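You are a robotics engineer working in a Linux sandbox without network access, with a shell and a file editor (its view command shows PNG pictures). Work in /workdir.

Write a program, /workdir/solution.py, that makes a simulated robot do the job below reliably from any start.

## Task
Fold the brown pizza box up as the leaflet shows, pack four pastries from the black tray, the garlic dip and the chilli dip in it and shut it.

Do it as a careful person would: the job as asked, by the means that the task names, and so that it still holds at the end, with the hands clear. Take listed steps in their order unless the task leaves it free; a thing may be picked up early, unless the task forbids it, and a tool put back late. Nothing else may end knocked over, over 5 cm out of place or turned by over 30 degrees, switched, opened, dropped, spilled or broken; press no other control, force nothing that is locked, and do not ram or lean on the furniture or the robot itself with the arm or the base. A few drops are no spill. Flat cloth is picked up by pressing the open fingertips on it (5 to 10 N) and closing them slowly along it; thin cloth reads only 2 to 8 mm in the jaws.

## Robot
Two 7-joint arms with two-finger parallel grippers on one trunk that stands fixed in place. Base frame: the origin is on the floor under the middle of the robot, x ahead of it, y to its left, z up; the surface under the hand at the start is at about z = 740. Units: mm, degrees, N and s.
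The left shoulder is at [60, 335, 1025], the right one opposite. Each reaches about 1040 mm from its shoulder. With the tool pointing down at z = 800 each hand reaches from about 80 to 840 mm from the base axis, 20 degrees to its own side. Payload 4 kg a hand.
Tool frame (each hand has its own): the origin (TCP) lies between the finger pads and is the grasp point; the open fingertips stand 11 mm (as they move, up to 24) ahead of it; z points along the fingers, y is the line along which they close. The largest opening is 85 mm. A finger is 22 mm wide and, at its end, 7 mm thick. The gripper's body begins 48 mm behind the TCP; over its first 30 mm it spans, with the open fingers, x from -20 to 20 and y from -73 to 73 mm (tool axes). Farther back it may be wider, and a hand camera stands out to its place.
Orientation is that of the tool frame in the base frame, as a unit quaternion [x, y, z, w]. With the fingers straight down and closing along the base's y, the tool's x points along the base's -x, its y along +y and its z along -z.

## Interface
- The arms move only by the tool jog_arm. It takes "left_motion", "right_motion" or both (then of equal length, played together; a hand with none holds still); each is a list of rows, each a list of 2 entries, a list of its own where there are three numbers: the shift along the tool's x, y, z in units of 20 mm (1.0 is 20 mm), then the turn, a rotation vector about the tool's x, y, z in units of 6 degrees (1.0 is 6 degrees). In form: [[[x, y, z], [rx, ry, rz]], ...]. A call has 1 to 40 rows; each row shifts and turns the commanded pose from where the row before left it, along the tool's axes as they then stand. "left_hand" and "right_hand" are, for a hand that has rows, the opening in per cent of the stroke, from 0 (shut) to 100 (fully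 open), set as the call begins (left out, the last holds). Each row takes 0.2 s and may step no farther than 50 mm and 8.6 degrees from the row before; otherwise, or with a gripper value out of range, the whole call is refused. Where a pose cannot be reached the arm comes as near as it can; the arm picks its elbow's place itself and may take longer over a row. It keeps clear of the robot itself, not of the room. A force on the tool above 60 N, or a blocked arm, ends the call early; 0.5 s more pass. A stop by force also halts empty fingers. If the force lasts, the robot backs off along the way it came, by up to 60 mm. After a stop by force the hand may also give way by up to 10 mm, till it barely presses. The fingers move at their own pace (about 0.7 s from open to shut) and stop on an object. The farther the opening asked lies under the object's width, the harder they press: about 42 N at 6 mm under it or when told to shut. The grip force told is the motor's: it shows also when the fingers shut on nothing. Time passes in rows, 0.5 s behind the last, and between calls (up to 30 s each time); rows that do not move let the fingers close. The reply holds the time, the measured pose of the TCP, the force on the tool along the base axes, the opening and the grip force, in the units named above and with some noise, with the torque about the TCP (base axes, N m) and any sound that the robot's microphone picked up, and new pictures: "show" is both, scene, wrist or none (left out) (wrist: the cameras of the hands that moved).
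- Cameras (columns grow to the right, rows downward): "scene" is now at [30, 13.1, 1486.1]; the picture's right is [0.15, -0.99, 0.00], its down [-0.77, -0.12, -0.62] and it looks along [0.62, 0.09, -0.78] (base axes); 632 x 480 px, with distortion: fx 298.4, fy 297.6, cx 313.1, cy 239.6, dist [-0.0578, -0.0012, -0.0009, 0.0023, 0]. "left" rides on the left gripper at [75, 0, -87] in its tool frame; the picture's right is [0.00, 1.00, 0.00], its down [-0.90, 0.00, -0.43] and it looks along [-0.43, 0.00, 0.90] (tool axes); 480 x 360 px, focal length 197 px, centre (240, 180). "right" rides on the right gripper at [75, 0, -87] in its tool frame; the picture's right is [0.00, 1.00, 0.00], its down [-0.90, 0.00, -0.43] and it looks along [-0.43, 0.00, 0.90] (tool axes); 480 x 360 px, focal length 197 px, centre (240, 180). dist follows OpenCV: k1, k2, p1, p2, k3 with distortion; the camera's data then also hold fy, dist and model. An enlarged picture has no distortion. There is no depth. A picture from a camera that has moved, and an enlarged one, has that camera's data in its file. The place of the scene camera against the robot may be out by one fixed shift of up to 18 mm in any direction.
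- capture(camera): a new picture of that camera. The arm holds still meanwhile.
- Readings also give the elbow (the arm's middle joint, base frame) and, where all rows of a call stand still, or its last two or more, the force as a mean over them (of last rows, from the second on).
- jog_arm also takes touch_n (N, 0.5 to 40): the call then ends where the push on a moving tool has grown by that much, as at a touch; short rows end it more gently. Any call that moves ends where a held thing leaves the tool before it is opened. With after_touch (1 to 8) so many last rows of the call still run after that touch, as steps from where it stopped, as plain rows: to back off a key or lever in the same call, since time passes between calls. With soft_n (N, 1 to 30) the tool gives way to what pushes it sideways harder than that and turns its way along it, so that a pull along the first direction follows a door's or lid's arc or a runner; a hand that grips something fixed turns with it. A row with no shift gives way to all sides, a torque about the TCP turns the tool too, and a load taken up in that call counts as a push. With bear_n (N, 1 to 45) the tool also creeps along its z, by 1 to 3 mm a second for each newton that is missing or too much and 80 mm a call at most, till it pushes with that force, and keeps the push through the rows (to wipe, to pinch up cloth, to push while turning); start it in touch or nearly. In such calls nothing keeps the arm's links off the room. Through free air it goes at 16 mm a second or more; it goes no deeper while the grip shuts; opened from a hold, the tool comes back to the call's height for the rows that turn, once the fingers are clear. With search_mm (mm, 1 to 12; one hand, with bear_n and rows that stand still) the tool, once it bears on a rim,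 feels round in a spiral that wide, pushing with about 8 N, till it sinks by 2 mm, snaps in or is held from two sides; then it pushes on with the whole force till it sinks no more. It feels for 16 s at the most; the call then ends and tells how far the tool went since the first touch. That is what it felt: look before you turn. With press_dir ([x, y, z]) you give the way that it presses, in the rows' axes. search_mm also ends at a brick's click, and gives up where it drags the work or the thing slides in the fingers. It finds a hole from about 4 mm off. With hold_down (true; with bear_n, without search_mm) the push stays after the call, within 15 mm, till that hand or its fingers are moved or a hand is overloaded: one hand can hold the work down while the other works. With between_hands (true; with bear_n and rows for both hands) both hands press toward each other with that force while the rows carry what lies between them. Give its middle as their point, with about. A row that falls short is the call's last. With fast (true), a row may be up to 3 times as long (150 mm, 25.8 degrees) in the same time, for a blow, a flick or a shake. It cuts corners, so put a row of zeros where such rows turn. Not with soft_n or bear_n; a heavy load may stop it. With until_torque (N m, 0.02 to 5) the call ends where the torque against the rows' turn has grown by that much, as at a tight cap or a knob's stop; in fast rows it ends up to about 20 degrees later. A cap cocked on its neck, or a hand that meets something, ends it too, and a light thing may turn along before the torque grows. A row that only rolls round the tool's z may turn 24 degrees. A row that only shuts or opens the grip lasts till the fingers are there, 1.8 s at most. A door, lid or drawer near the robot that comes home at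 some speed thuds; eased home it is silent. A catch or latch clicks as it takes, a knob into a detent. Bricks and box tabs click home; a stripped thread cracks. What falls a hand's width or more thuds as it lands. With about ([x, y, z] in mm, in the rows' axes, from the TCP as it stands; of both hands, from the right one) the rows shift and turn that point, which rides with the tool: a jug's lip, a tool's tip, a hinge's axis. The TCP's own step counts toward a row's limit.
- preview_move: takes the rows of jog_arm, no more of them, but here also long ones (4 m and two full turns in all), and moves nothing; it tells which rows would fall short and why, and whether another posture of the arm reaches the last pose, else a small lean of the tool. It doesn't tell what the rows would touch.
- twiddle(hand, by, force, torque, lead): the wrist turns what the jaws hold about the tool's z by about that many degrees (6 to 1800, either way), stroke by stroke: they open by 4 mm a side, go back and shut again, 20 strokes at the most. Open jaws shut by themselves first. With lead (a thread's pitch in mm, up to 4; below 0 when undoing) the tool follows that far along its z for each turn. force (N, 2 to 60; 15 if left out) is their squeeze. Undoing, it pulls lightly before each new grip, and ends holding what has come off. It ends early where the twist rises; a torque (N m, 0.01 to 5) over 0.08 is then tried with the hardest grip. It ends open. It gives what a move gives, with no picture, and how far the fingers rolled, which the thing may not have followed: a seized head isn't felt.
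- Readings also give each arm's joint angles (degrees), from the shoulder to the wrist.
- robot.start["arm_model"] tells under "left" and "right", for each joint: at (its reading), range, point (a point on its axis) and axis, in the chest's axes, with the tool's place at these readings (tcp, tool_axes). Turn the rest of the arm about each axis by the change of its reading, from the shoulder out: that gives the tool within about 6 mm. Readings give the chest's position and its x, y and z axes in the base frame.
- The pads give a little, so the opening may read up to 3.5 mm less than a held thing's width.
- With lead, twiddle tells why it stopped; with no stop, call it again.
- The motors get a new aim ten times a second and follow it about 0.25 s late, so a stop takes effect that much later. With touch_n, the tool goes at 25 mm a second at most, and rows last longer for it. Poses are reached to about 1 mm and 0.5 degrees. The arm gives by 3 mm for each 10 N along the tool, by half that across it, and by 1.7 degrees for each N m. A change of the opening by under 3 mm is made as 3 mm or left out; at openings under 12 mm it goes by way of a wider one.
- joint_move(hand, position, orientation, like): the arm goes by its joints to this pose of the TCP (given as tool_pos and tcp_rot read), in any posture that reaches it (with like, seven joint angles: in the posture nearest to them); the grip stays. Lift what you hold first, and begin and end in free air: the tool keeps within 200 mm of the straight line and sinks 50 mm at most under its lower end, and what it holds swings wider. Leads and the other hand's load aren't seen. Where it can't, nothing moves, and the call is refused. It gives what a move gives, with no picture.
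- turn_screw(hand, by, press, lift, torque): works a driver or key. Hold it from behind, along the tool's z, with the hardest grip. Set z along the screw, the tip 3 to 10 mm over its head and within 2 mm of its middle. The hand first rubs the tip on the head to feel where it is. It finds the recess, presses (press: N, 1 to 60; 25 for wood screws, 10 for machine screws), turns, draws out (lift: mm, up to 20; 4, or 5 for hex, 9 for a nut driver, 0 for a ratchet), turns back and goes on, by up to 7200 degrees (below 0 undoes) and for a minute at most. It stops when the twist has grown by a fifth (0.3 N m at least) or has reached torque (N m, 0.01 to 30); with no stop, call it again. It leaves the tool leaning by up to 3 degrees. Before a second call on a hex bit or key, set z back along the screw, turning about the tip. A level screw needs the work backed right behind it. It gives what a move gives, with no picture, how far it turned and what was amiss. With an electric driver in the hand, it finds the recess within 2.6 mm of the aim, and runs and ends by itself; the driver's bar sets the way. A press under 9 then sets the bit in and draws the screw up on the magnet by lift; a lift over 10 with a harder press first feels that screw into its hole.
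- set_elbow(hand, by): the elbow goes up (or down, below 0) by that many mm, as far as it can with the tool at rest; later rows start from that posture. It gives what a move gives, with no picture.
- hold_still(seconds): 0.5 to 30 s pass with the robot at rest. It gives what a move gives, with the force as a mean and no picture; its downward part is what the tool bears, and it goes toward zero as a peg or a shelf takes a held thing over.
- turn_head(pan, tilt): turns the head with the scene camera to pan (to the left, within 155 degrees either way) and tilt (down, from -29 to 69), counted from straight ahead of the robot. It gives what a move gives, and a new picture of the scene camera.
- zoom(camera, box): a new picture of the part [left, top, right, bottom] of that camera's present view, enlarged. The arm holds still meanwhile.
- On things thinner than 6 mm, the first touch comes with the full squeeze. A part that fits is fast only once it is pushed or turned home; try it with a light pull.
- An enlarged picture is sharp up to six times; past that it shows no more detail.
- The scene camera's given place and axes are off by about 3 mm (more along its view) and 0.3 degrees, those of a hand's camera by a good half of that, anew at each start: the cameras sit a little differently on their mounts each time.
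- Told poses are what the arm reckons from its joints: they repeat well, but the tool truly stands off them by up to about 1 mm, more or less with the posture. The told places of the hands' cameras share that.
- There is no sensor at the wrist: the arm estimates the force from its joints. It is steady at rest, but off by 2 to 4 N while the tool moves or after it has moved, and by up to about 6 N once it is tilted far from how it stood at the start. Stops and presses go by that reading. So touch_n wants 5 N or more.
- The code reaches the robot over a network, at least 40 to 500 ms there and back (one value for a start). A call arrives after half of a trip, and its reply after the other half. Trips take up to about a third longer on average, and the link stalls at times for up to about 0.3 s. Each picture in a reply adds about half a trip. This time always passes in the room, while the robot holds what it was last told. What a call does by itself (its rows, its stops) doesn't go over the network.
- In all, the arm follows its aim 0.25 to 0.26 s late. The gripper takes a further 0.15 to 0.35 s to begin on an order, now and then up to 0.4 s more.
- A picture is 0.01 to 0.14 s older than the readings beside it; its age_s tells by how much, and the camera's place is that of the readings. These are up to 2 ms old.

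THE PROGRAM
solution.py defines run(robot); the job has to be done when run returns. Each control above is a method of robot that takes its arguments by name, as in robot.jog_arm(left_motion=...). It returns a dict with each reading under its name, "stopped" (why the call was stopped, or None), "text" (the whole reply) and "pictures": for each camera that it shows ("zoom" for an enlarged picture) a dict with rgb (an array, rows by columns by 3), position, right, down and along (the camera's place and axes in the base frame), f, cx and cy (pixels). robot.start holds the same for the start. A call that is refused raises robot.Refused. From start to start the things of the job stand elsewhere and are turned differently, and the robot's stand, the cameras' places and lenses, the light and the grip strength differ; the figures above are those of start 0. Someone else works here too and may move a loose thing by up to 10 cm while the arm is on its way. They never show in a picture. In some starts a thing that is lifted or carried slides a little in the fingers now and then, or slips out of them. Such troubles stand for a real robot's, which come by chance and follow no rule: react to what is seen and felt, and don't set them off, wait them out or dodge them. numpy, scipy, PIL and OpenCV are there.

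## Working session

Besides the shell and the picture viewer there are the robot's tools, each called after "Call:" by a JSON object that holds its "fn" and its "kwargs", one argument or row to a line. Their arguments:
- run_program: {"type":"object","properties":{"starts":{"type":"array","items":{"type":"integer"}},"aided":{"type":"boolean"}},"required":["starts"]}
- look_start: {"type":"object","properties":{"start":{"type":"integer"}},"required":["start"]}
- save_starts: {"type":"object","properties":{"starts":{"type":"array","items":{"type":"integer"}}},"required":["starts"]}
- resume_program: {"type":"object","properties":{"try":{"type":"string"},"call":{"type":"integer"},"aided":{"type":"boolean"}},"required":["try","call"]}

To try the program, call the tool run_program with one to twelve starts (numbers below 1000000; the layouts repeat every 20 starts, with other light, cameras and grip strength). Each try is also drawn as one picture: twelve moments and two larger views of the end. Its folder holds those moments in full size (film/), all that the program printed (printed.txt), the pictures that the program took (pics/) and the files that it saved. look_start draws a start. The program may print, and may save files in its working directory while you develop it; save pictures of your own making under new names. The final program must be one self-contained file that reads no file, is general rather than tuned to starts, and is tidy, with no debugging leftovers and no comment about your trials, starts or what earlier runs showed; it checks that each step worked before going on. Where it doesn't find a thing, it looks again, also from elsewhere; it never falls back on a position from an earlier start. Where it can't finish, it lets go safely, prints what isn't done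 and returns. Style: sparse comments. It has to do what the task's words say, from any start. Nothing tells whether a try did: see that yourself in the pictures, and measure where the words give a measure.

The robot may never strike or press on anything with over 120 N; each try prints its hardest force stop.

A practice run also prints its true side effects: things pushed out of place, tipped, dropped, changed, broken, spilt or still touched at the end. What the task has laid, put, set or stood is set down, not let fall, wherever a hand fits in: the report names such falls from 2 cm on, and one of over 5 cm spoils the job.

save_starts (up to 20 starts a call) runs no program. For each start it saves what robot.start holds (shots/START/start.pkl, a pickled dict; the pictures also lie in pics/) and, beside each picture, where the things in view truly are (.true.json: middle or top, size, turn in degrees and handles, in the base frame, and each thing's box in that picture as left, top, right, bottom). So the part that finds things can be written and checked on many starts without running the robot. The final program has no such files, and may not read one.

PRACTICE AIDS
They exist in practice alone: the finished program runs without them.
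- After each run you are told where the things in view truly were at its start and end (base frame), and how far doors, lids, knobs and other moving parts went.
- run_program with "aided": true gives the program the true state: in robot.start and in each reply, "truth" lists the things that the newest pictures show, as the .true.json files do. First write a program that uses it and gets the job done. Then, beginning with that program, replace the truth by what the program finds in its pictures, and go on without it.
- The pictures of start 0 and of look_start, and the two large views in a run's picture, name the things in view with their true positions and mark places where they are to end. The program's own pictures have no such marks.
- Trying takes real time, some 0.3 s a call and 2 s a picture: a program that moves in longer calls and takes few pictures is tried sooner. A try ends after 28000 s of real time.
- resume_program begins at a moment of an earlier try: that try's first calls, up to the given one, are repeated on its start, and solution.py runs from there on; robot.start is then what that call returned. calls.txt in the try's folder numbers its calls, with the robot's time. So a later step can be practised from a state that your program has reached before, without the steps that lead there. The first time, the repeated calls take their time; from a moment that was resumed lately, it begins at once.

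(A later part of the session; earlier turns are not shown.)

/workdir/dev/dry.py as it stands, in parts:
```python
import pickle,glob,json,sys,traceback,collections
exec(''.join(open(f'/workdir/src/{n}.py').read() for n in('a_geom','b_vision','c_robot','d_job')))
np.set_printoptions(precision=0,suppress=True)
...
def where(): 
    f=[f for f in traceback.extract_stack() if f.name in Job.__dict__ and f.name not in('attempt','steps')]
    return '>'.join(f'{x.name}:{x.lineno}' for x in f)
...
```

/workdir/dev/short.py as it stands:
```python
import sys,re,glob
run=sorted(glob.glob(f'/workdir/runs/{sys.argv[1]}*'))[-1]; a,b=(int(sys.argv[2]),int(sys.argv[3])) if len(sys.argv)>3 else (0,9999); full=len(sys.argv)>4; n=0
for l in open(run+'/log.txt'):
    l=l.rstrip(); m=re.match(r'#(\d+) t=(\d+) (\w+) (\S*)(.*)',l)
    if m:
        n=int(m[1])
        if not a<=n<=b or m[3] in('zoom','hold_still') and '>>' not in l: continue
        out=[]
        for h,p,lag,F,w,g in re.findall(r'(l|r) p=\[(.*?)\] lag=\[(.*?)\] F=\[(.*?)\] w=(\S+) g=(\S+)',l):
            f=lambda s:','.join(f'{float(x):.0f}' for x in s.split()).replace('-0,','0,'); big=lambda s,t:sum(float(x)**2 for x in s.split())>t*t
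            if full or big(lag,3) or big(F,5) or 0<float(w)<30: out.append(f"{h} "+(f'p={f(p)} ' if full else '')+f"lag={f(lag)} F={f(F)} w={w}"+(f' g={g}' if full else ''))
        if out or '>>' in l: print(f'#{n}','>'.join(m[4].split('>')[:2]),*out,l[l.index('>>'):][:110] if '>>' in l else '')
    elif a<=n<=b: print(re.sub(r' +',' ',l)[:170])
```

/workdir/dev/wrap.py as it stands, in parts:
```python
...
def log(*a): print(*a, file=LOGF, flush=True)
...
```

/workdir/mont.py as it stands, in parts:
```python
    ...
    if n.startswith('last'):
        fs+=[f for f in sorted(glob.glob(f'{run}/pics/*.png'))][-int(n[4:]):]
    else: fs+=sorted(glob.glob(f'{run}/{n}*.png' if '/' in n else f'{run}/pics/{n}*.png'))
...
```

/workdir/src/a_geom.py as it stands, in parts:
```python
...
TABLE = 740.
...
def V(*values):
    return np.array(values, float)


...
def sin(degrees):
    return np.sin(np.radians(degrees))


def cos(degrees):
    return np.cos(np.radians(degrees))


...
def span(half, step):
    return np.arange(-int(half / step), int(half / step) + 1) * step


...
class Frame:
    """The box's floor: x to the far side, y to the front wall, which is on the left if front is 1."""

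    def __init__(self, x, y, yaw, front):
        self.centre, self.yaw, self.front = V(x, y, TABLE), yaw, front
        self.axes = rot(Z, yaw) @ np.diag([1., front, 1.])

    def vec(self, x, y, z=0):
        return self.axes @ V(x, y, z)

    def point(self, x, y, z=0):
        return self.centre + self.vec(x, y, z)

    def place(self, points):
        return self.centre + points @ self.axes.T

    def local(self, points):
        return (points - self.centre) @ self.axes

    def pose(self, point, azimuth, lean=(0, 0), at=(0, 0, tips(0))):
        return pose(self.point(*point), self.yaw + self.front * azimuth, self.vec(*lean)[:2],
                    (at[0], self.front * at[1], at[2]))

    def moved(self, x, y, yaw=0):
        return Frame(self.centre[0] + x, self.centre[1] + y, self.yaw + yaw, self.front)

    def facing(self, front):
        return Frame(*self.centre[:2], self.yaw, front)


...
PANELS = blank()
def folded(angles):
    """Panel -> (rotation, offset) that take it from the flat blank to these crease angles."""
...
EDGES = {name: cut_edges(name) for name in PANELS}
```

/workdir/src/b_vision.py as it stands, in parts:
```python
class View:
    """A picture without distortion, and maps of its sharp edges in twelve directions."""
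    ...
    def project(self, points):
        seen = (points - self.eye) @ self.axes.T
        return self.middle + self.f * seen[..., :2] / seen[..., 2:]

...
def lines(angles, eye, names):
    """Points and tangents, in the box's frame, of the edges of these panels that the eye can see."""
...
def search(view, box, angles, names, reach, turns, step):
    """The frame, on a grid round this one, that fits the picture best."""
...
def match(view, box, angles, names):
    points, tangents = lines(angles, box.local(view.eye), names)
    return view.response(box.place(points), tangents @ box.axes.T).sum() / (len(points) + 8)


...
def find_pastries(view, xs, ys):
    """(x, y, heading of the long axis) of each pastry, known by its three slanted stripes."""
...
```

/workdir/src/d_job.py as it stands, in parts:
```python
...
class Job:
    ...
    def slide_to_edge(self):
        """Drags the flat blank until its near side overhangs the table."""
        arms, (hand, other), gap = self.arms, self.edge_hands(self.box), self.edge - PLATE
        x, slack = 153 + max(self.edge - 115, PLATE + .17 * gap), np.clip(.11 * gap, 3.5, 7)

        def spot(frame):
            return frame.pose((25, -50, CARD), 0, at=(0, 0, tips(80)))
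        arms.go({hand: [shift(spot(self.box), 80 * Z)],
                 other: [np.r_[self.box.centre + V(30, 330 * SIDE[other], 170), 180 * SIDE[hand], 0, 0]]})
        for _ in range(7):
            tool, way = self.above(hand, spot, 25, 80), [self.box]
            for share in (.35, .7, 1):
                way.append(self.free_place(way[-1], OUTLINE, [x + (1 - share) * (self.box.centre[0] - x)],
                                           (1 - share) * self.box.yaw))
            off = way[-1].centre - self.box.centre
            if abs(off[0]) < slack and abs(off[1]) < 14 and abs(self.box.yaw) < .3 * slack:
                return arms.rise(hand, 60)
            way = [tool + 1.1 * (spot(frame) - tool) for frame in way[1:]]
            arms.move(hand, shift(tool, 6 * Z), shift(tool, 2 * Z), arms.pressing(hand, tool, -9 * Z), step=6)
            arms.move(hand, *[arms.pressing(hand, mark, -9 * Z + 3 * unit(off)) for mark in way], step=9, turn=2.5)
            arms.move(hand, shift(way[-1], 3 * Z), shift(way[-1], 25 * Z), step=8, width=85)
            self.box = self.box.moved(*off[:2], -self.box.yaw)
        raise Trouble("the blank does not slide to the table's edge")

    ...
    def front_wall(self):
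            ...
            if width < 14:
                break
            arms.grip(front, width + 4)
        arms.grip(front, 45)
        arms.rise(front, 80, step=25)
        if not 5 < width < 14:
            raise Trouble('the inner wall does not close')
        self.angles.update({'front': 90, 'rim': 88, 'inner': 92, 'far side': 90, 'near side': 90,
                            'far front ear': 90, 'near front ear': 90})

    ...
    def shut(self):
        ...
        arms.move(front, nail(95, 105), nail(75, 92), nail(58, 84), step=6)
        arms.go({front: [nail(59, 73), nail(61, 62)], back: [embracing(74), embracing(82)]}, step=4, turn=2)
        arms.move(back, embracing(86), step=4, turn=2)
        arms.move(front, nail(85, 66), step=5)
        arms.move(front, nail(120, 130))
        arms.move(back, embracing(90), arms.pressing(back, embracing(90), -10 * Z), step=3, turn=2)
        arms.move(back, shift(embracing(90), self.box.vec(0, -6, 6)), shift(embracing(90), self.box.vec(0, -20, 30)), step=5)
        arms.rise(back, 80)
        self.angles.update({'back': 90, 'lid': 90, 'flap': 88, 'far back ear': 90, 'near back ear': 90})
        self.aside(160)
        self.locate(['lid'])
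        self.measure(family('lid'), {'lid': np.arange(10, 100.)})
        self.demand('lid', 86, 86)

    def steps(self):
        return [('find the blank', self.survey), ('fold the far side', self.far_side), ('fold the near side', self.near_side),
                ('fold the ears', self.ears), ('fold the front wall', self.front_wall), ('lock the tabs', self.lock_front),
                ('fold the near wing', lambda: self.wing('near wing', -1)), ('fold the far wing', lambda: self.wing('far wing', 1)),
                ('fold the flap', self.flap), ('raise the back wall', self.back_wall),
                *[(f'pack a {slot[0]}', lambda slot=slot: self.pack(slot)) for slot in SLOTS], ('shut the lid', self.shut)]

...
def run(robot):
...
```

View /tmp/a.png

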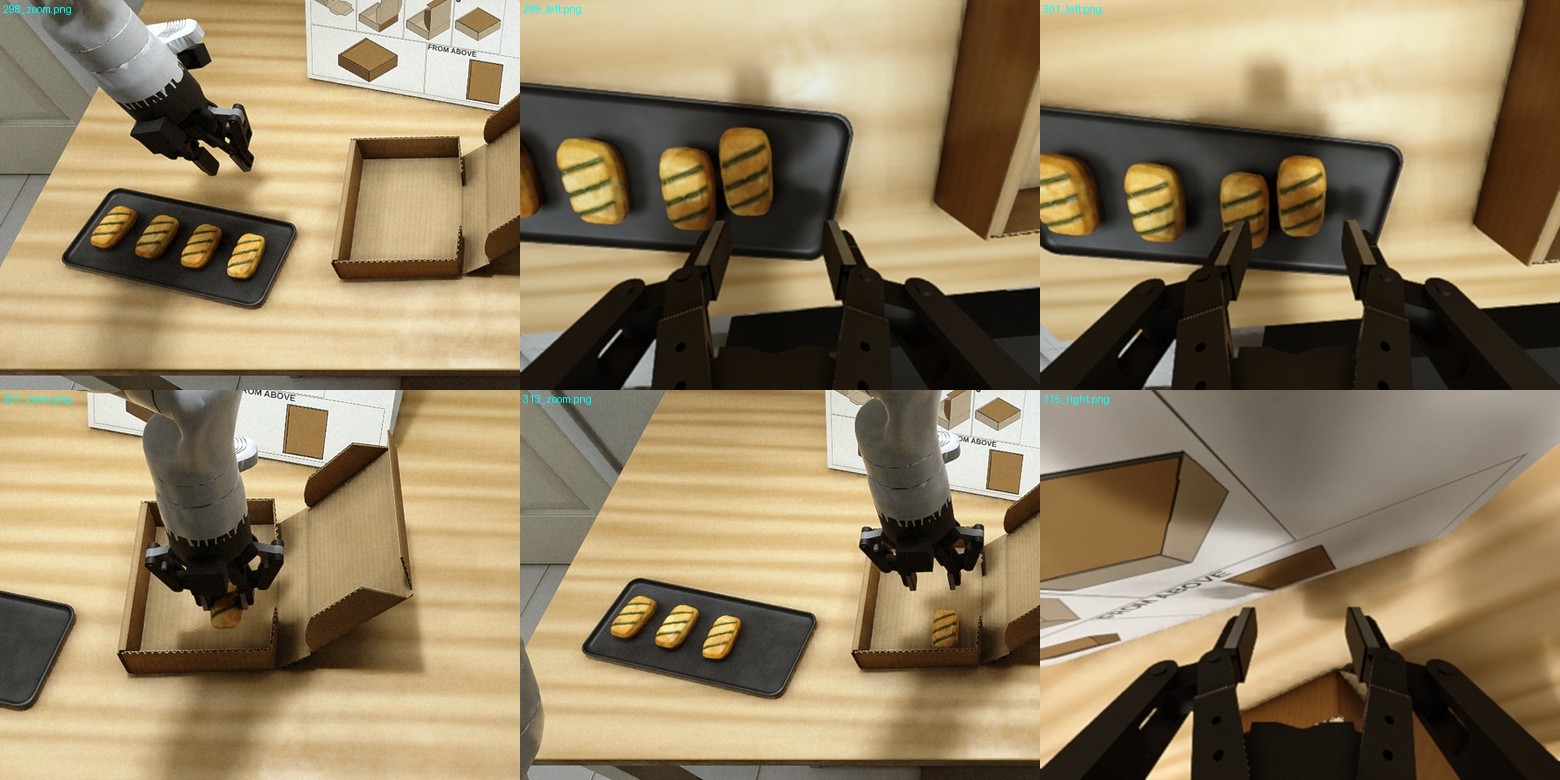

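```bash
cd /workdir; python3 dev/short.py 035_start9 64 97 full | cut -c1-190; python3 dev/short.py 035_start9 200 236 full | cut -c1-190
```

```text
#64 near_side:848>unhold:706 l p=446,165,855,0,3,2 lag=0,0,1 F=-1,-1,-1 w=85.3 g=0.0 
#65 near_side:849>aside:619 l p=430,349,870,0,0,10 lag=0,1,0 F=1,-2,-0 w=85.3 g=0.0 r p=432,-111,870,0,0,-10 lag=2,0,-0 F=0,-2,-1 w=0.0 g=26.9 
 LOC [431.8 134.9],0.8 moved=5 score=0.54 err=[ 0.8 -2.1],-0.2 tilt=0
 EST Rs=90 Ls=92 Rfe=-33 Lfe=-33 Rbe=-39 Lbe=-36 clicks 0 edge 198.0
=== 3 fold the ears from call 66
#67 ears:874 l p=470,269,864,1,0,8 lag=0,0,-0 F=2,-1,1 w=0.0 g=22.2 r p=434,-8,864,91,0,-8 lag=1,1,-1 F=0,-2,-0 w=85.3 g=0.0 
 LOC [431.8 135.2],0.8 moved=0 score=0.67 err=[ 0.8 -1.8],-0.2 tilt=0 Lfe=-35 Rbe=-35 Lbe=-35
#69 ears:877>hold:700 r p=434,-7,845,91,0,-8 lag=2,1,-0 F=0,-2,0 w=80.3 g=0.1 
#70 ears:877>hold:701 r p=434,-7,763,91,0,-8 lag=1,1,-1 F=1,-2,-0 w=80.3 g=0.0 
#71 ears:877>hold:702 r p=431,-10,744,91,0,-8 lag=3,3,12 F=-1,-2,22 w=83.7 g=11.0 
#72 ears:879>fold_ear:861 l p=572,220,782,1,0,3 lag=0,-1,-0 F=-1,-1,1 w=0.0 g=22.0 
#73 ears:879>fold_ear:862 l p=498,208,790,1,0,3 lag=0,0,1 F=2,-1,-1 w=0.0 g=22.2 
#75 ears:879>fold_ear:865 l p=517,250,837,1,0,3 lag=0,0,1 F=0,0,-0 w=0.0 g=22.4 
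#76 ears:879>fold_ear:861 l p=290,216,782,1,2,3 lag=0,1,1 F=1,-2,0 w=0.0 g=22.6 
#77 ears:879>fold_ear:862 l p=364,207,790,1,2,3 lag=0,0,1 F=0,0,0 w=0.0 g=22.2 
#79 ears:879>fold_ear:865 l p=345,248,837,1,2,3 lag=0,1,1 F=1,-1,-0 w=0.0 g=22.0 
#80 ears:881>unhold:706 r p=434,-7,855,91,0,-8 lag=0,0,-0 F=1,-1,-0 w=85.3 g=0.1 
#81 ears:874 l p=430,279,864,91,0,8 lag=0,0,1 F=-1,-2,-1 w=84.8 g=0.1 r p=474,2,864,1,0,-8 lag=2,2,-0 F=0,-1,-1 w=0.0 g=21.9 
 LOC [431. 136.9],1.1 moved=3 score=0.30 err=[1. 1.9],0.1 tilt=0 Rfe=70 Lfe=76 Lbe=-35
#83 ears:877>hold:700 l p=428,279,845,91,0,8 lag=0,0,1 F=-1,-4,-1 w=80.1 g=0.1 
#84 ears:877>hold:701 l p=428,279,763,91,0,8 lag=0,1,1 F=0,-2,-0 w=80.1 g=0.1 
#85 ears:877>hold:702 l p=425,279,746,91,0,8 lag=2,0,9 F=0,-1,21 w=82.7 g=10.2 
#86 ears:879>fold_ear:861 r p=574,58,782,1,0,-3 lag=0,1,-2 F=0,-3,-0 w=0.0 g=22.1 
#87 ears:879>fold_ear:862 r p=506,81,790,1,0,-3 lag=0,1,-2 F=0,-4,0 w=0.0 g=21.7 
#89 ears:879>fold_ear:865 r p=520,25,837,1,0,-3 lag=1,0,-1 F=0,-2,-2 w=0.0 g=22.0 
#90 ears:879>fold_ear:861 r p=292,54,782,1,0,-3 lag=1,-1,-2 F=-1,-2,0 w=0.0 g=21.7 
#91 ears:879>fold_ear:862 r p=358,78,790,1,0,-3 lag=2,0,-1 F=1,-2,0 w=0.0 g=22.3 
#93 ears:879>fold_ear:865 r p=347,21,837,1,0,-3 lag=1,0,-0 F=0,-1,-1 w=0.0 g=21.7 
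#94 ears:881>unhold:706 l p=428,279,855,91,0,8 lag=0,0,1 F=1,-2,-0 w=85.3 g=0.1 
#95 ears:882>aside:619 l p=427,347,870,91,0,10 lag=0,1,1 F=2,-1,-0 w=85.3 g=0.2 r p=436,-113,870,1,0,-10 lag=2,1,0 F=0,-1,-1 w=0.0 g=21.2 
 LOC [430.8 133.9],1.1 moved=3 score=0.33 err=[ 0.8 -1.1],0.1 tilt=0
TROUBLE the near back ear stands at 0 degrees ['ears:887', 'demand:687']
 EST Rs=83 Ls=84 Rfe=69 Lfe=72 Rbe=0 Lbe=90 clicks 0 edge 198.0
#97  l p=427,355,914,91,0,10 lag=1,0,1 F=0,-3,-1 w=85.3 g=0.0 
#200 flap:1016 l p=410,216,864,0,0,0 lag=0,2,1 F=1,-1,0 w=40.3 g=0.1 r p=414,-228,868,90,0,-42 lag=1,0,0 F=-1,0,-1 w=0.0 g=30.2 
#201 flap:1017>take_front:954 l p=410,216,850,0,0,0 lag=-1,1,0 F=0,-1,1 w=40.3 g=0.1 
 LOC [410.8 136.9],0.5 moved=2 score=0.65 err=[-0.2 -1.1],-0.5 tilt=0 Rs=91 Ls=91 Rfe=90 Lfe=90 fw=89 wt=87 iw=92
#203 flap:1017>take_front:954 l p=410,215,780,0,0,0 lag=0,2,0 F=1,0,-2 w=40.3 g=0.0 
#204 flap:1017>take_front:954 l p=410,215,780,0,0,0 lag=0,2,0 F=2,0,0 w=9.6 g=37.8 
#205 flap:1019 l p=410,220,781,0,0,7 lag=0,2,1 F=2,-1,-0 w=9.6 g=37.5 
#206 flap:1020 r p=414,-228,771,90,0,-42 lag=2,-1,-0 F=0,0,0 w=0.0 g=30.4 
#207 flap:1021 r p=414,-206,768,90,0,-42 lag=2,-1,0 F=0,-2,0 w=0.0 g=30.0 
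#208 flap:1022 l p=410,217,780,0,0,3 lag=-1,2,0 F=1,-1,-1 w=9.6 g=38.0 
#209 flap:1023 l p=410,217,780,0,0,3 lag=-1,2,0 F=0,-2,-2 w=40.3 g=0.0 
#210 flap:1024 l p=410,217,870,0,0,3 lag=-1,1,0 F=0,-2,1 w=40.3 g=0.1 
#211 flap:1025>hold:700 l p=412,-51,845,90,0,10 lag=-1,2,-1 F=2,-1,-2 w=80.3 g=0.0 
#212 flap:1025>hold:701 l p=412,-51,763,90,0,10 lag=0,2,0 F=0,-1,-2 w=80.3 g=0.5 
#213 flap:1025>hold:702 l p=407,-46,734,90,0,10 lag=3,-4,20 F=-1,0,34 w=85.3 g=20.8 
 LOC [409.5 144.2],0.2 moved=8 score=0.62 err=[-0.5 0.2],0.2 tilt=1 Rbe=87 Lbe=87 flap=3 Rw=95 Lw=97
#215 flap:1028>push_over:720 r p=410,-156,788,90,0,-42 lag=1,-1,0 F=0,-1,-1 w=0.0 g=30.4 
#217 flap:1028>push_over:725 r p=411,-191,848,90,0,-42 lag=1,-1,0 F=-1,-2,-1 w=0.0 g=30.8 
#218 flap:1031>unhold:706 l p=412,-51,855,90,0,10 lag=0,2,-0 F=-1,-1,-0 w=85.3 g=0.1 
#219 flap:1032>aside:619 l p=409,354,870,90,0,10 lag=-1,2,0 F=2,0,-1 w=85.3 g=0.0 r p=411,-256,870,90,0,-10 lag=1,-1,0 F=1,-2,-1 w=0.0 g=30.1 
 LOC [409.2 144.4],0.3 moved=1 score=0.74 err=[-0.8 0.4],0.3 tilt=0 Rfe=90 Lfe=90 fw=89 wt=87 iw=92 flap=3
TROUBLE the flap stands at 7 degrees ['flap:1035', 'demand:687']
 EST Rs=90 Ls=90 Rfe=90 Lfe=90 Rbe=87 Lbe=90 fw=90 wt=88 iw=92 flap=7 Rw=93 Lw=96 clicks 2 edge 198.0
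#221  l p=409,362,914,90,0,10 lag=0,2,1 F=0,-2,1 w=85.3 g=0.1 
#222  l p=409,362,914,90,0,10 lag=0,1,1 F=0,-2,0 w=85.3 g=0.1 
#223  r p=411,-264,914,90,0,-10 lag=1,-1,-0 F=0,-1,-2 w=0.0 g=30.7 
#224  r p=411,-264,914,90,0,-10 lag=1,-1,-0 F=0,-1,-2 w=0.0 g=30.3 
#225 flap:1016 l p=409,222,864,0,0,0 lag=0,0,-0 F=1,0,-0 w=40.8 g=0.1 r p=411,-222,868,90,0,-42 lag=0,0,0 F=0,-2,0 w=0.0 g=30.7 
#226 flap:1017>take_front:954 l p=409,222,850,0,0,0 lag=0,0,-0 F=2,-2,1 w=40.8 g=0.0 
 LOC [409.2 142.4],0.4 moved=2 score=0.63 err=[-0.8 -1.6],0.4 tilt=0 Rs=91 Ls=91 Rfe=90 Lfe=90 fw=89 wt=87 iw=92 flap=3
#228 flap:1017>take_front:954 l p=409,220,780,0,0,0 lag=0,0,-0 F=0,1,1 w=40.8 g=0.0 
#229 flap:1017>take_front:954 l p=409,220,780,0,0,0 lag=0,0,-0 F=0,1,1 w=9.6 g=38.2 
#230 flap:1019 l p=409,225,781,0,0,7 lag=0,-1,-0 F=1,-2,-1 w=9.6 g=38.0 
#231 flap:1020 r p=412,-222,771,90,0,-42 lag=0,0,0 F=0,-1,1 w=0.0 g=30.5 
#232 flap:1021 r p=412,-200,768,90,0,-42 lag=-1,0,0 F=0,-2,-0 w=0.0 g=30.1 
#233 flap:1022 l p=409,222,780,0,0,3 lag=0,0,-0 F=0,-1,0 w=9.6 g=37.6 
#234 flap:1023 l p=409,222,780,0,0,3 lag=0,0,-0 F=0,-1,0 w=40.3 g=0.0 
#235 flap:1024 l p=409,222,870,0,0,3 lag=0,-1,-0 F=0,-1,-1 w=40.3 g=0.1 
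#236 flap:1025>hold:700 l p=411,-45,845,90,0,10 lag=-1,-1,-1 F=1,-2,-1 w=80.3 g=0.1 
```

```bash
cd /workdir && cat > /tmp/v.py <<'E'
exec(''.join(open(f'/workdir/src/{n}.py').read() for n in('a_geom','b_vision')))
import json,pickle,glob,re,sys
np.set_printoptions(precision=2,suppress=True,linewidth=200)
ALL=list(PANELS)
NM=dict(Rs='near side',Ls='far side',Rfe='near front ear',Lfe='far front ear',Rbe='near back ear',Lbe='far back ear',fw='front',wt='rim',iw='inner',bw='back',lid='lid',flap='flap',Rw='near wing',Lw='far wing')
def load(f):
    c=json.load(open(f[:-4]+'.json')); c['rgb']=cv2.imread(f)[...,::-1].copy(); return c
def state(run,i):
    d=sorted(glob.glob(f'/workdir/runs/{run}*'))[-1]; S=pickle.load(open(f'{d}/state{i}.pkl','rb')); b=S['box'][1]
    return S, Frame(*b['centre'][:2],b['yaw'],b['front'])
def zoom(run,call):
    d=sorted(glob.glob(f'/workdir/runs/{run}*'))[-1]
    calls=[int(m[1]) for l in open(d+'/log.txt') for m in [re.match(r'#(\d+) t=\d+ zoom',l)] if m]
    return sorted(glob.glob(d+'/pics/*_zoom.png'))[calls.index(call)]
def draw(view,box,angles,names=None,im=None,col=(0,255,255),k=2):
    if im is None: im=cv2.resize(view.rgb,None,fx=k,fy=k,interpolation=cv2.INTER_CUBIC)
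    p,_=lines(angles,box.local(view.eye),names or ALL)
    for u in view.project(box.place(p)): cv2.circle(im,tuple(((u+.5)*k).astype(int).tolist()),1,col,-1)
    return im
E
cat > /tmp/t.py <<'E'
exec(open('/tmp/v.py').read())
S,b=state('035_start9',4); f=zoom('035_start9',96); v=View(load(f),S['fix'][1]); b=Frame(430.8,133.9,1.1,1); a=S['angles'][1]; print(a)
for ang in range(-60,120,6): print(ang,round(match(v,b,{**a,'near back ear':ang},['near back ear']),2),end=' | ')
im=draw(v,b,{**a,'near back ear':0},['near back ear']); cv2.imwrite('/tmp/a.png',im[200:900,200:1100,::-1])
E
python3 /tmp/t.py
```

```text
{'far side': np.float64(83.0), 'far front ear': np.float64(75.0), 'far back ear': np.float64(90.0), 'near side': np.float64(83.0), 'near front ear': np.float64(69.0), 'near back ear': np.float64(87.0)}
-60 0.08 | -54 0.13 | -48 0.11 | -42 0.12 | -36 0.07 | -30 -0.12 | -24 -0.15 | -18 -0.15 | -12 -0.19 | -6 -0.01 | 0 0.31 | 6 -0.23 | 12 -0.17 | 18 -0.06 | 24 0.02 | 30 -0.07 | 36 0.23 | 42 0.16 | 48 0.12 | 54 0.09 | 60 0.17 | 66 0.05 | 72 0.03 | 78 -0.08 | 84 0.23 | 90 0.1 | 96 0.01 | 102 -0.06 | 108 -0.01 | 114 -0.03 | 
```

View /tmp/a.png

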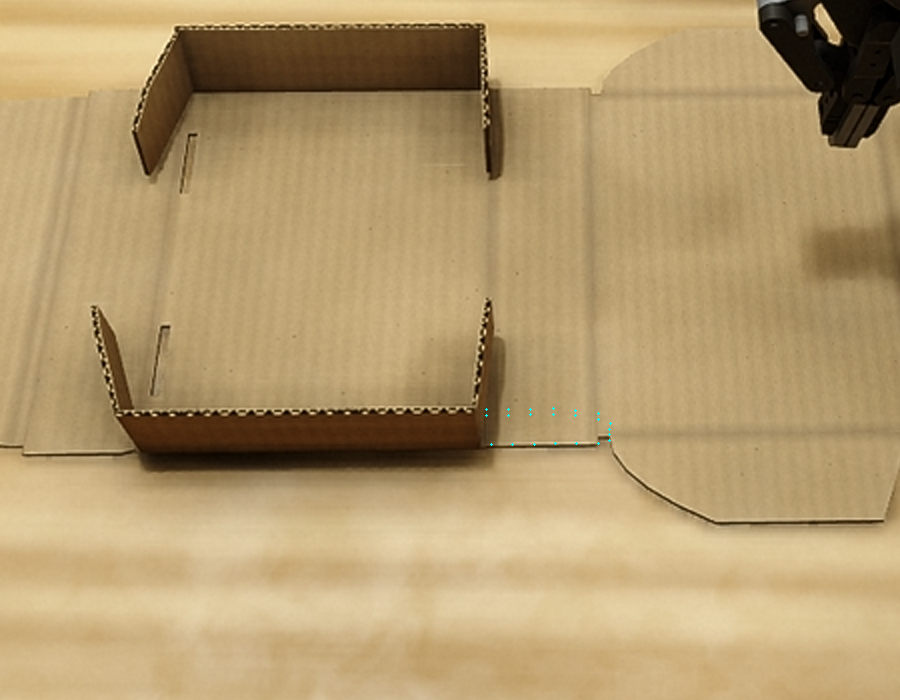

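```bash
cd /workdir && cat > /tmp/t.py <<'E'
exec(open('/tmp/v.py').read())
def busy(v):
    light=np.log(v.rgb[...,0].astype(np.float32)+25); g=np.hypot(cv2.Sobel(light,-1,1,0),cv2.Sobel(light,-1,0,1))/8
    return cv2.GaussianBlur(g,(0,0),1.2)
def top(v,B,box,angles,name):
    R,t=folded(angles)[name]; o=PANELS[name][2]; p,n=EDGES[name]
    p=p@R.T+t; n=n@R.T; p=p[n[:,2]>.5] if (n[:,2]>.5).any() else p
    uv=v.project(box.place(np.vstack([p,(p[1:]+p[:-1])/2]))).astype(np.float32); s=cv2.remap(B,uv[None,:,0],uv[None,:,1],cv2.INTER_LINEAR)[0]
    return np.sqrt(s).mean()**2
for run in('033_start11','035_start9','035_start18','035_start4'):
    d=sorted(glob.glob(f'/workdir/runs/{run}*'))[-1]; L=open(d+'/log.txt').read().split('\n'); S,b0=state(run,4)
    for i,l in enumerate(L):
        if 'zoom ears' in l and ('EST' in L[i+2] or 'TROUBLE' in L[i+2]):
            call=int(l.split()[0][1:]); m=re.search(r'\[ *(\S+) +(\S+) *\],(\S+)',L[i+1]); b=Frame(*map(float,m.groups()),b0.front); v=View(load(zoom(run,call)),S['fix'][1]); B=busy(v)
            est=[x for x in L[i+2:i+4] if 'EST' in x][0]; print(run,call,L[i+1].split('tilt')[1],est[:60]); a={NM[k]:float(x) for k,x in re.findall(r'(\w+)=(\S+)',est)}
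            for n in ['near side','far side']+[n for n in ALL if 'ear' in n.split()]:
                A=np.arange(-60,120,2.) if 'ear' in n.split() else np.arange(50,116,1.); s=V(*[top(v,B,b,{**a,n:x},n) for x in A]); k=s.argmax(); s2=np.where(abs(A-A[k])>15,s,0)
                print(f'   {n}: {A[k]:.0f} {s[k]:.3f} next {A[s2.argmax()]:.0f} {s2.max():.3f}',end='')
            print()
E
python3 /tmp/t.py
```

```text
033_start11 100 =0 Rfe=53 Lfe=53    EST Rs=83 Ls=83 Rfe=54 Lfe=54 Rbe=87 Lbe=87 clicks 0 edge
   near side: 84 0.286 next 50 0.116   far side: 83 0.177 next 115 0.025   far front ear: 52 0.202 next 94 0.104   far back ear: 86 0.236 next 102 0.145   near front ear: 54 0.280 next 38 0.047   near back ear: 86 0.261 next 102 0.049
033_start11 120 =0 Rfe=72 Lfe=76    EST Rs=83 Ls=83 Rfe=72 Lfe=78 Rbe=87 Lbe=87 clicks 0 edge
   near side: 83 0.291 next 58 0.117   far side: 83 0.176 next 105 0.025   far front ear: 76 0.254 next 94 0.142   far back ear: 86 0.226 next 102 0.140   near front ear: 72 0.286 next 56 0.044   near back ear: 86 0.263 next 102 0.050
035_start9 96 =0     EST Rs=83 Ls=84 Rfe=69 Lfe=72 Rbe=0 Lbe=90 clicks 0 edge 
   near side: 84 0.300 next 56 0.170   far side: 83 0.206 next 104 0.025   far front ear: 72 0.256 next 106 0.071   far back ear: 88 0.278 next 104 0.064   near front ear: 68 0.288 next 112 0.068   near back ear: 86 0.281 next -20 0.051
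035_start9 112 =0 Rfe=70 Lfe=76    EST Rs=83 Ls=83 Rfe=69 Lfe=75 Rbe=87 Lbe=90 clicks 0 edge
   near side: 83 0.292 next 56 0.169   far side: 83 0.207 next 103 0.026   far front ear: 74 0.252 next 106 0.078   far back ear: 88 0.290 next 104 0.079   near front ear: 68 0.293 next 110 0.060   near back ear: 88 0.282 next -20 0.056
035_start18 104 =0 Rfe=71    EST Rs=84 Ls=80 Rfe=69 Lfe=72 Rbe=87 Lbe=84 clicks 0 edge
   near side: 84 0.349 next 63 0.160   far side: 80 0.242 next 106 0.023   far front ear: 70 0.309 next 102 0.073   far back ear: 84 0.367 next 100 0.108   near front ear: 70 0.359 next 108 0.061   near back ear: 86 0.368 next 102 0.057
035_start4 125 =0 Rfe=74 Lfe=71    EST Rs=82 Ls=81 Rfe=75 Lfe=69 Rbe=84 Lbe=84 clicks 0 edge
   near side: 82 0.268 next 55 0.158   far side: 80 0.166 next 115 0.026   far front ear: 68 0.196 next 102 0.070   far back ear: 82 0.196 next 98 0.086   near front ear: 74 0.236 next 106 0.064   near back ear: 84 0.249 next -16 0.042
```

```bash
cd /workdir && cat > /tmp/t.py <<'E'
exec(open('/tmp/v.py').read())
def feat(view,th):
    a,c=np.meshgrid(np.arange(-25.2,25.3,2.1),span(9,3),indexing='ij'); al=a-.45*c
    P=np.stack([th[0]+al*cos(th[2])-c*sin(th[2]),th[1]+al*sin(th[2])+c*cos(th[2]),0*a+TABLE+25],-1); uv=view.project(P).astype(np.float32)
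    p=cv2.remap(view.rgb,uv[...,0],uv[...,1],cv2.INTER_LINEAR).astype(float).mean(1)
    st=np.array([p[k-1:k+2][p[k-1:k+2,0].argmin()] for k in (4,12,20)]); gp=np.array([p[k] for k in (0,8,16,24)])
    con=np.log(np.minimum(gp[:-1,0],gp[1:,0])+20)-np.log(st[:,0]+20); gold=(gp[:,0]-gp[:,2])/(gp.sum(1)+30); green=st[:,1]/st[:,0]-np.maximum(gp[:-1,1]/gp[:-1,0],gp[1:,1]/gp[1:,0])
    return con.min(),np.sort(gold)[1],green.min(),np.sort(con)[1],np.sort(green)[1]
rows=[]
for run in('033_start11','035_start9','035_start18','035_start4'):
    d=sorted(glob.glob(f'/workdir/runs/{run}*'))[-1]; S,b=state(run,10); first=zoom(run,[int(l.split()[0][1:]) for l in open(d+'/log.txt') if 'seek' in l][0])
    for f in sorted(glob.glob(d+'/pics/*.png')):
        if f<first: continue
        z='zoom' in f; v=View(load(f),S['fix'][1] if z else None); m=v.eye+v.axes[2]*(TABLE-v.eye[2])/v.axes[2,2]
        for th in find_pastries(v,m[0]+span(270 if z else 130,1.5 if z else 1.),m[1]+span(370 if z else 130,1.5 if z else 1.)): rows.append((run[4:],f.split('/')[-1],th.round(),np.array(feat(v,th))))
rows.sort(key=lambda r:r[3][2]); print(len(rows))
for r in rows[:42]: print(*r)
E
python3 /tmp/t.py
```

```text
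174
start18 369_zoom.png [703. -69. 167.] [-0.    0.22 -0.35  0.48 -0.23]
start18 288_left.png [482. 423. 144.] [-0.02  0.06 -0.33  0.04 -0.12]
start18 357_zoom.png [703. -69. 167.] [ 0.    0.22 -0.32  0.5  -0.22]
start18 325_zoom.png [703. -69. 167.] [-0.    0.21 -0.32  0.49 -0.23]
start9 332_left.png [445. 398. 129.] [-0.1   0.07 -0.29  0.39 -0.14]
start18 306_left.png [499. 432.  15.] [-0.1   0.08 -0.26  0.24 -0.16]
start18 329_zoom.png [701. -56. 167.] [ 0.    0.21 -0.26  0.74 -0.18]
start9 397_zoom.png [606. -26. 152.] [-0.    0.18 -0.23  0.65 -0.17]
start9 330_left.png [372. 215.  68.] [-0.05  0.17 -0.23  0.09 -0.02]
start18 301_left.png [686. -60. 157.] [-0.17  0.15 -0.23 -0.08 -0.03]
start4 301_left.png [380. 342.  83.] [-0.06  0.05 -0.23  0.52 -0.12]
start11 331_left.png [614.  49.  74.] [ 0.17  0.13 -0.2   0.18 -0.02]
start9 341_left.png [353. 130. 135.] [ 0.27  0.23 -0.2   0.57 -0.17]
start4 301_left.png [388. 450.  31.] [-0.3   0.05 -0.2   0.11 -0.08]
start11 347_left.png [615.  49.  74.] [ 0.14  0.13 -0.19  0.18 -0.03]
start11 331_left.png [490. -36. 130.] [ 0.26  0.18 -0.19  0.35 -0.12]
start9 331_zoom.png [492. 208.  97.] [ 0.32  0.16 -0.19  0.47 -0.09]
start18 319_left.png [570. 448.   7.] [ 0.21  0.08 -0.17  0.37 -0.15]
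start4 307_zoom.png [676.  43. 145.] [-0.    0.15 -0.16  0.46 -0.1 ]
start11 331_left.png [555.  48.  82.] [ 0.24  0.22 -0.15  0.39 -0.1 ]
start4 313_zoom.png [676.  40. 146.] [ 0.    0.16 -0.15  0.49 -0.12]
start4 298_zoom.png [677.  47. 145.] [-0.    0.15 -0.14  0.46 -0.12]
start9 377_right.png [360.  52.  96.] [-0.14  0.23 -0.11  0.06 -0.06]
start11 304_left.png [447. -83.  91.] [-0.13  0.26 -0.11  0.24 -0.08]
start9 342_zoom.png [457. 153.  89.] [ 0.11  0.26 -0.11  0.72  0.07]
start18 301_left.png [535.  60. 164.] [-0.2   0.23 -0.11  0.29 -0.07]
start9 377_right.png [460. 171.  91.] [ 0.52  0.11 -0.05  0.53 -0.01]
start9 342_zoom.png [406. 153.  91.] [ 0.06  0.33 -0.05  0.75  0.11]
start9 353_left.png [459. 176.  89.] [ 0.44  0.14 -0.04  0.64 -0.03]
start11 305_zoom.png [591. 279. 100.] [ 0.59  0.1  -0.04  0.7   0.01]
start9 331_zoom.png [451. 168.  90.] [ 0.57  0.32 -0.03  0.72  0.01]
start11 347_left.png [598.  12.  89.] [ 0.32  0.12 -0.03  0.51 -0.03]
start9 338_zoom.png [390. 117.  -2.] [-0.03  0.22 -0.03  0.07 -0.01]
start9 308_left.png [304. 432.  68.] [-0.08  0.25 -0.03  0.1  -0.01]
start11 301_zoom.png [547. -48.   6.] [-0.03  0.31 -0.02  0.54  0.13]
start18 314_zoom.png [461. -41.  -0.] [-0.01  0.19 -0.01  0.06 -0.01]
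start18 328_left.png [534. -75.  89.] [-0.03  0.18 -0.01  0.02 -0.  ]
start18 329_zoom.png [ 428. -108.   85.] [ 0.46  0.36 -0.01  0.95  0.08]
start9 330_left.png [461. 142.  89.] [-0.01  0.21 -0.01  0.05 -0.01]
start11 319_zoom.png [658. 292. 103.] [ 0.59  0.16 -0.01  0.7   0.01]
start11 305_zoom.png [658. 292. 103.] [ 0.58  0.15 -0.01  0.68  0.  ]
start18 325_zoom.png [461. -41.  -0.] [-0.    0.19 -0.01  0.05 -0.  ]
```

```bash
cd /workdir; ls; wc -l src/* dev/*; cat mk.sh
```

```text
__pycache__
callat.py
dev
mk.sh
mont.py
pics
runs
shots
show_true.py
solution.py
src
start0
   167 src/a_geom.py
   219 src/b_vision.py
   160 src/c_robot.py
   673 src/d_job.py
    41 dev/aid.py
    32 dev/arm.py
   122 dev/core.py
    76 dev/dry.py
    24 dev/e1.py
     6 dev/ed.py
    17 dev/kin.py
    76 dev/lib0.py
    18 dev/m.py
    20 dev/rect.py
    13 dev/short.py
   209 dev/stages.py
    59 dev/wrap.py
  1932 total
#!/bin/bash
# mk.sh final | mk.sh dev TRIES UNTIL [state.pkl]
cd /workdir; cat src/a_geom.py src/b_vision.py src/c_robot.py src/d_job.py > solution.py
if [ "$1" != final ]; then cat dev/wrap.py >> solution.py; echo "TRIES, UNTIL, RESUME = ${2:-3}, ${3:-99}, '$4'" >> solution.py; fi
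python3 -m py_compile solution.py
```

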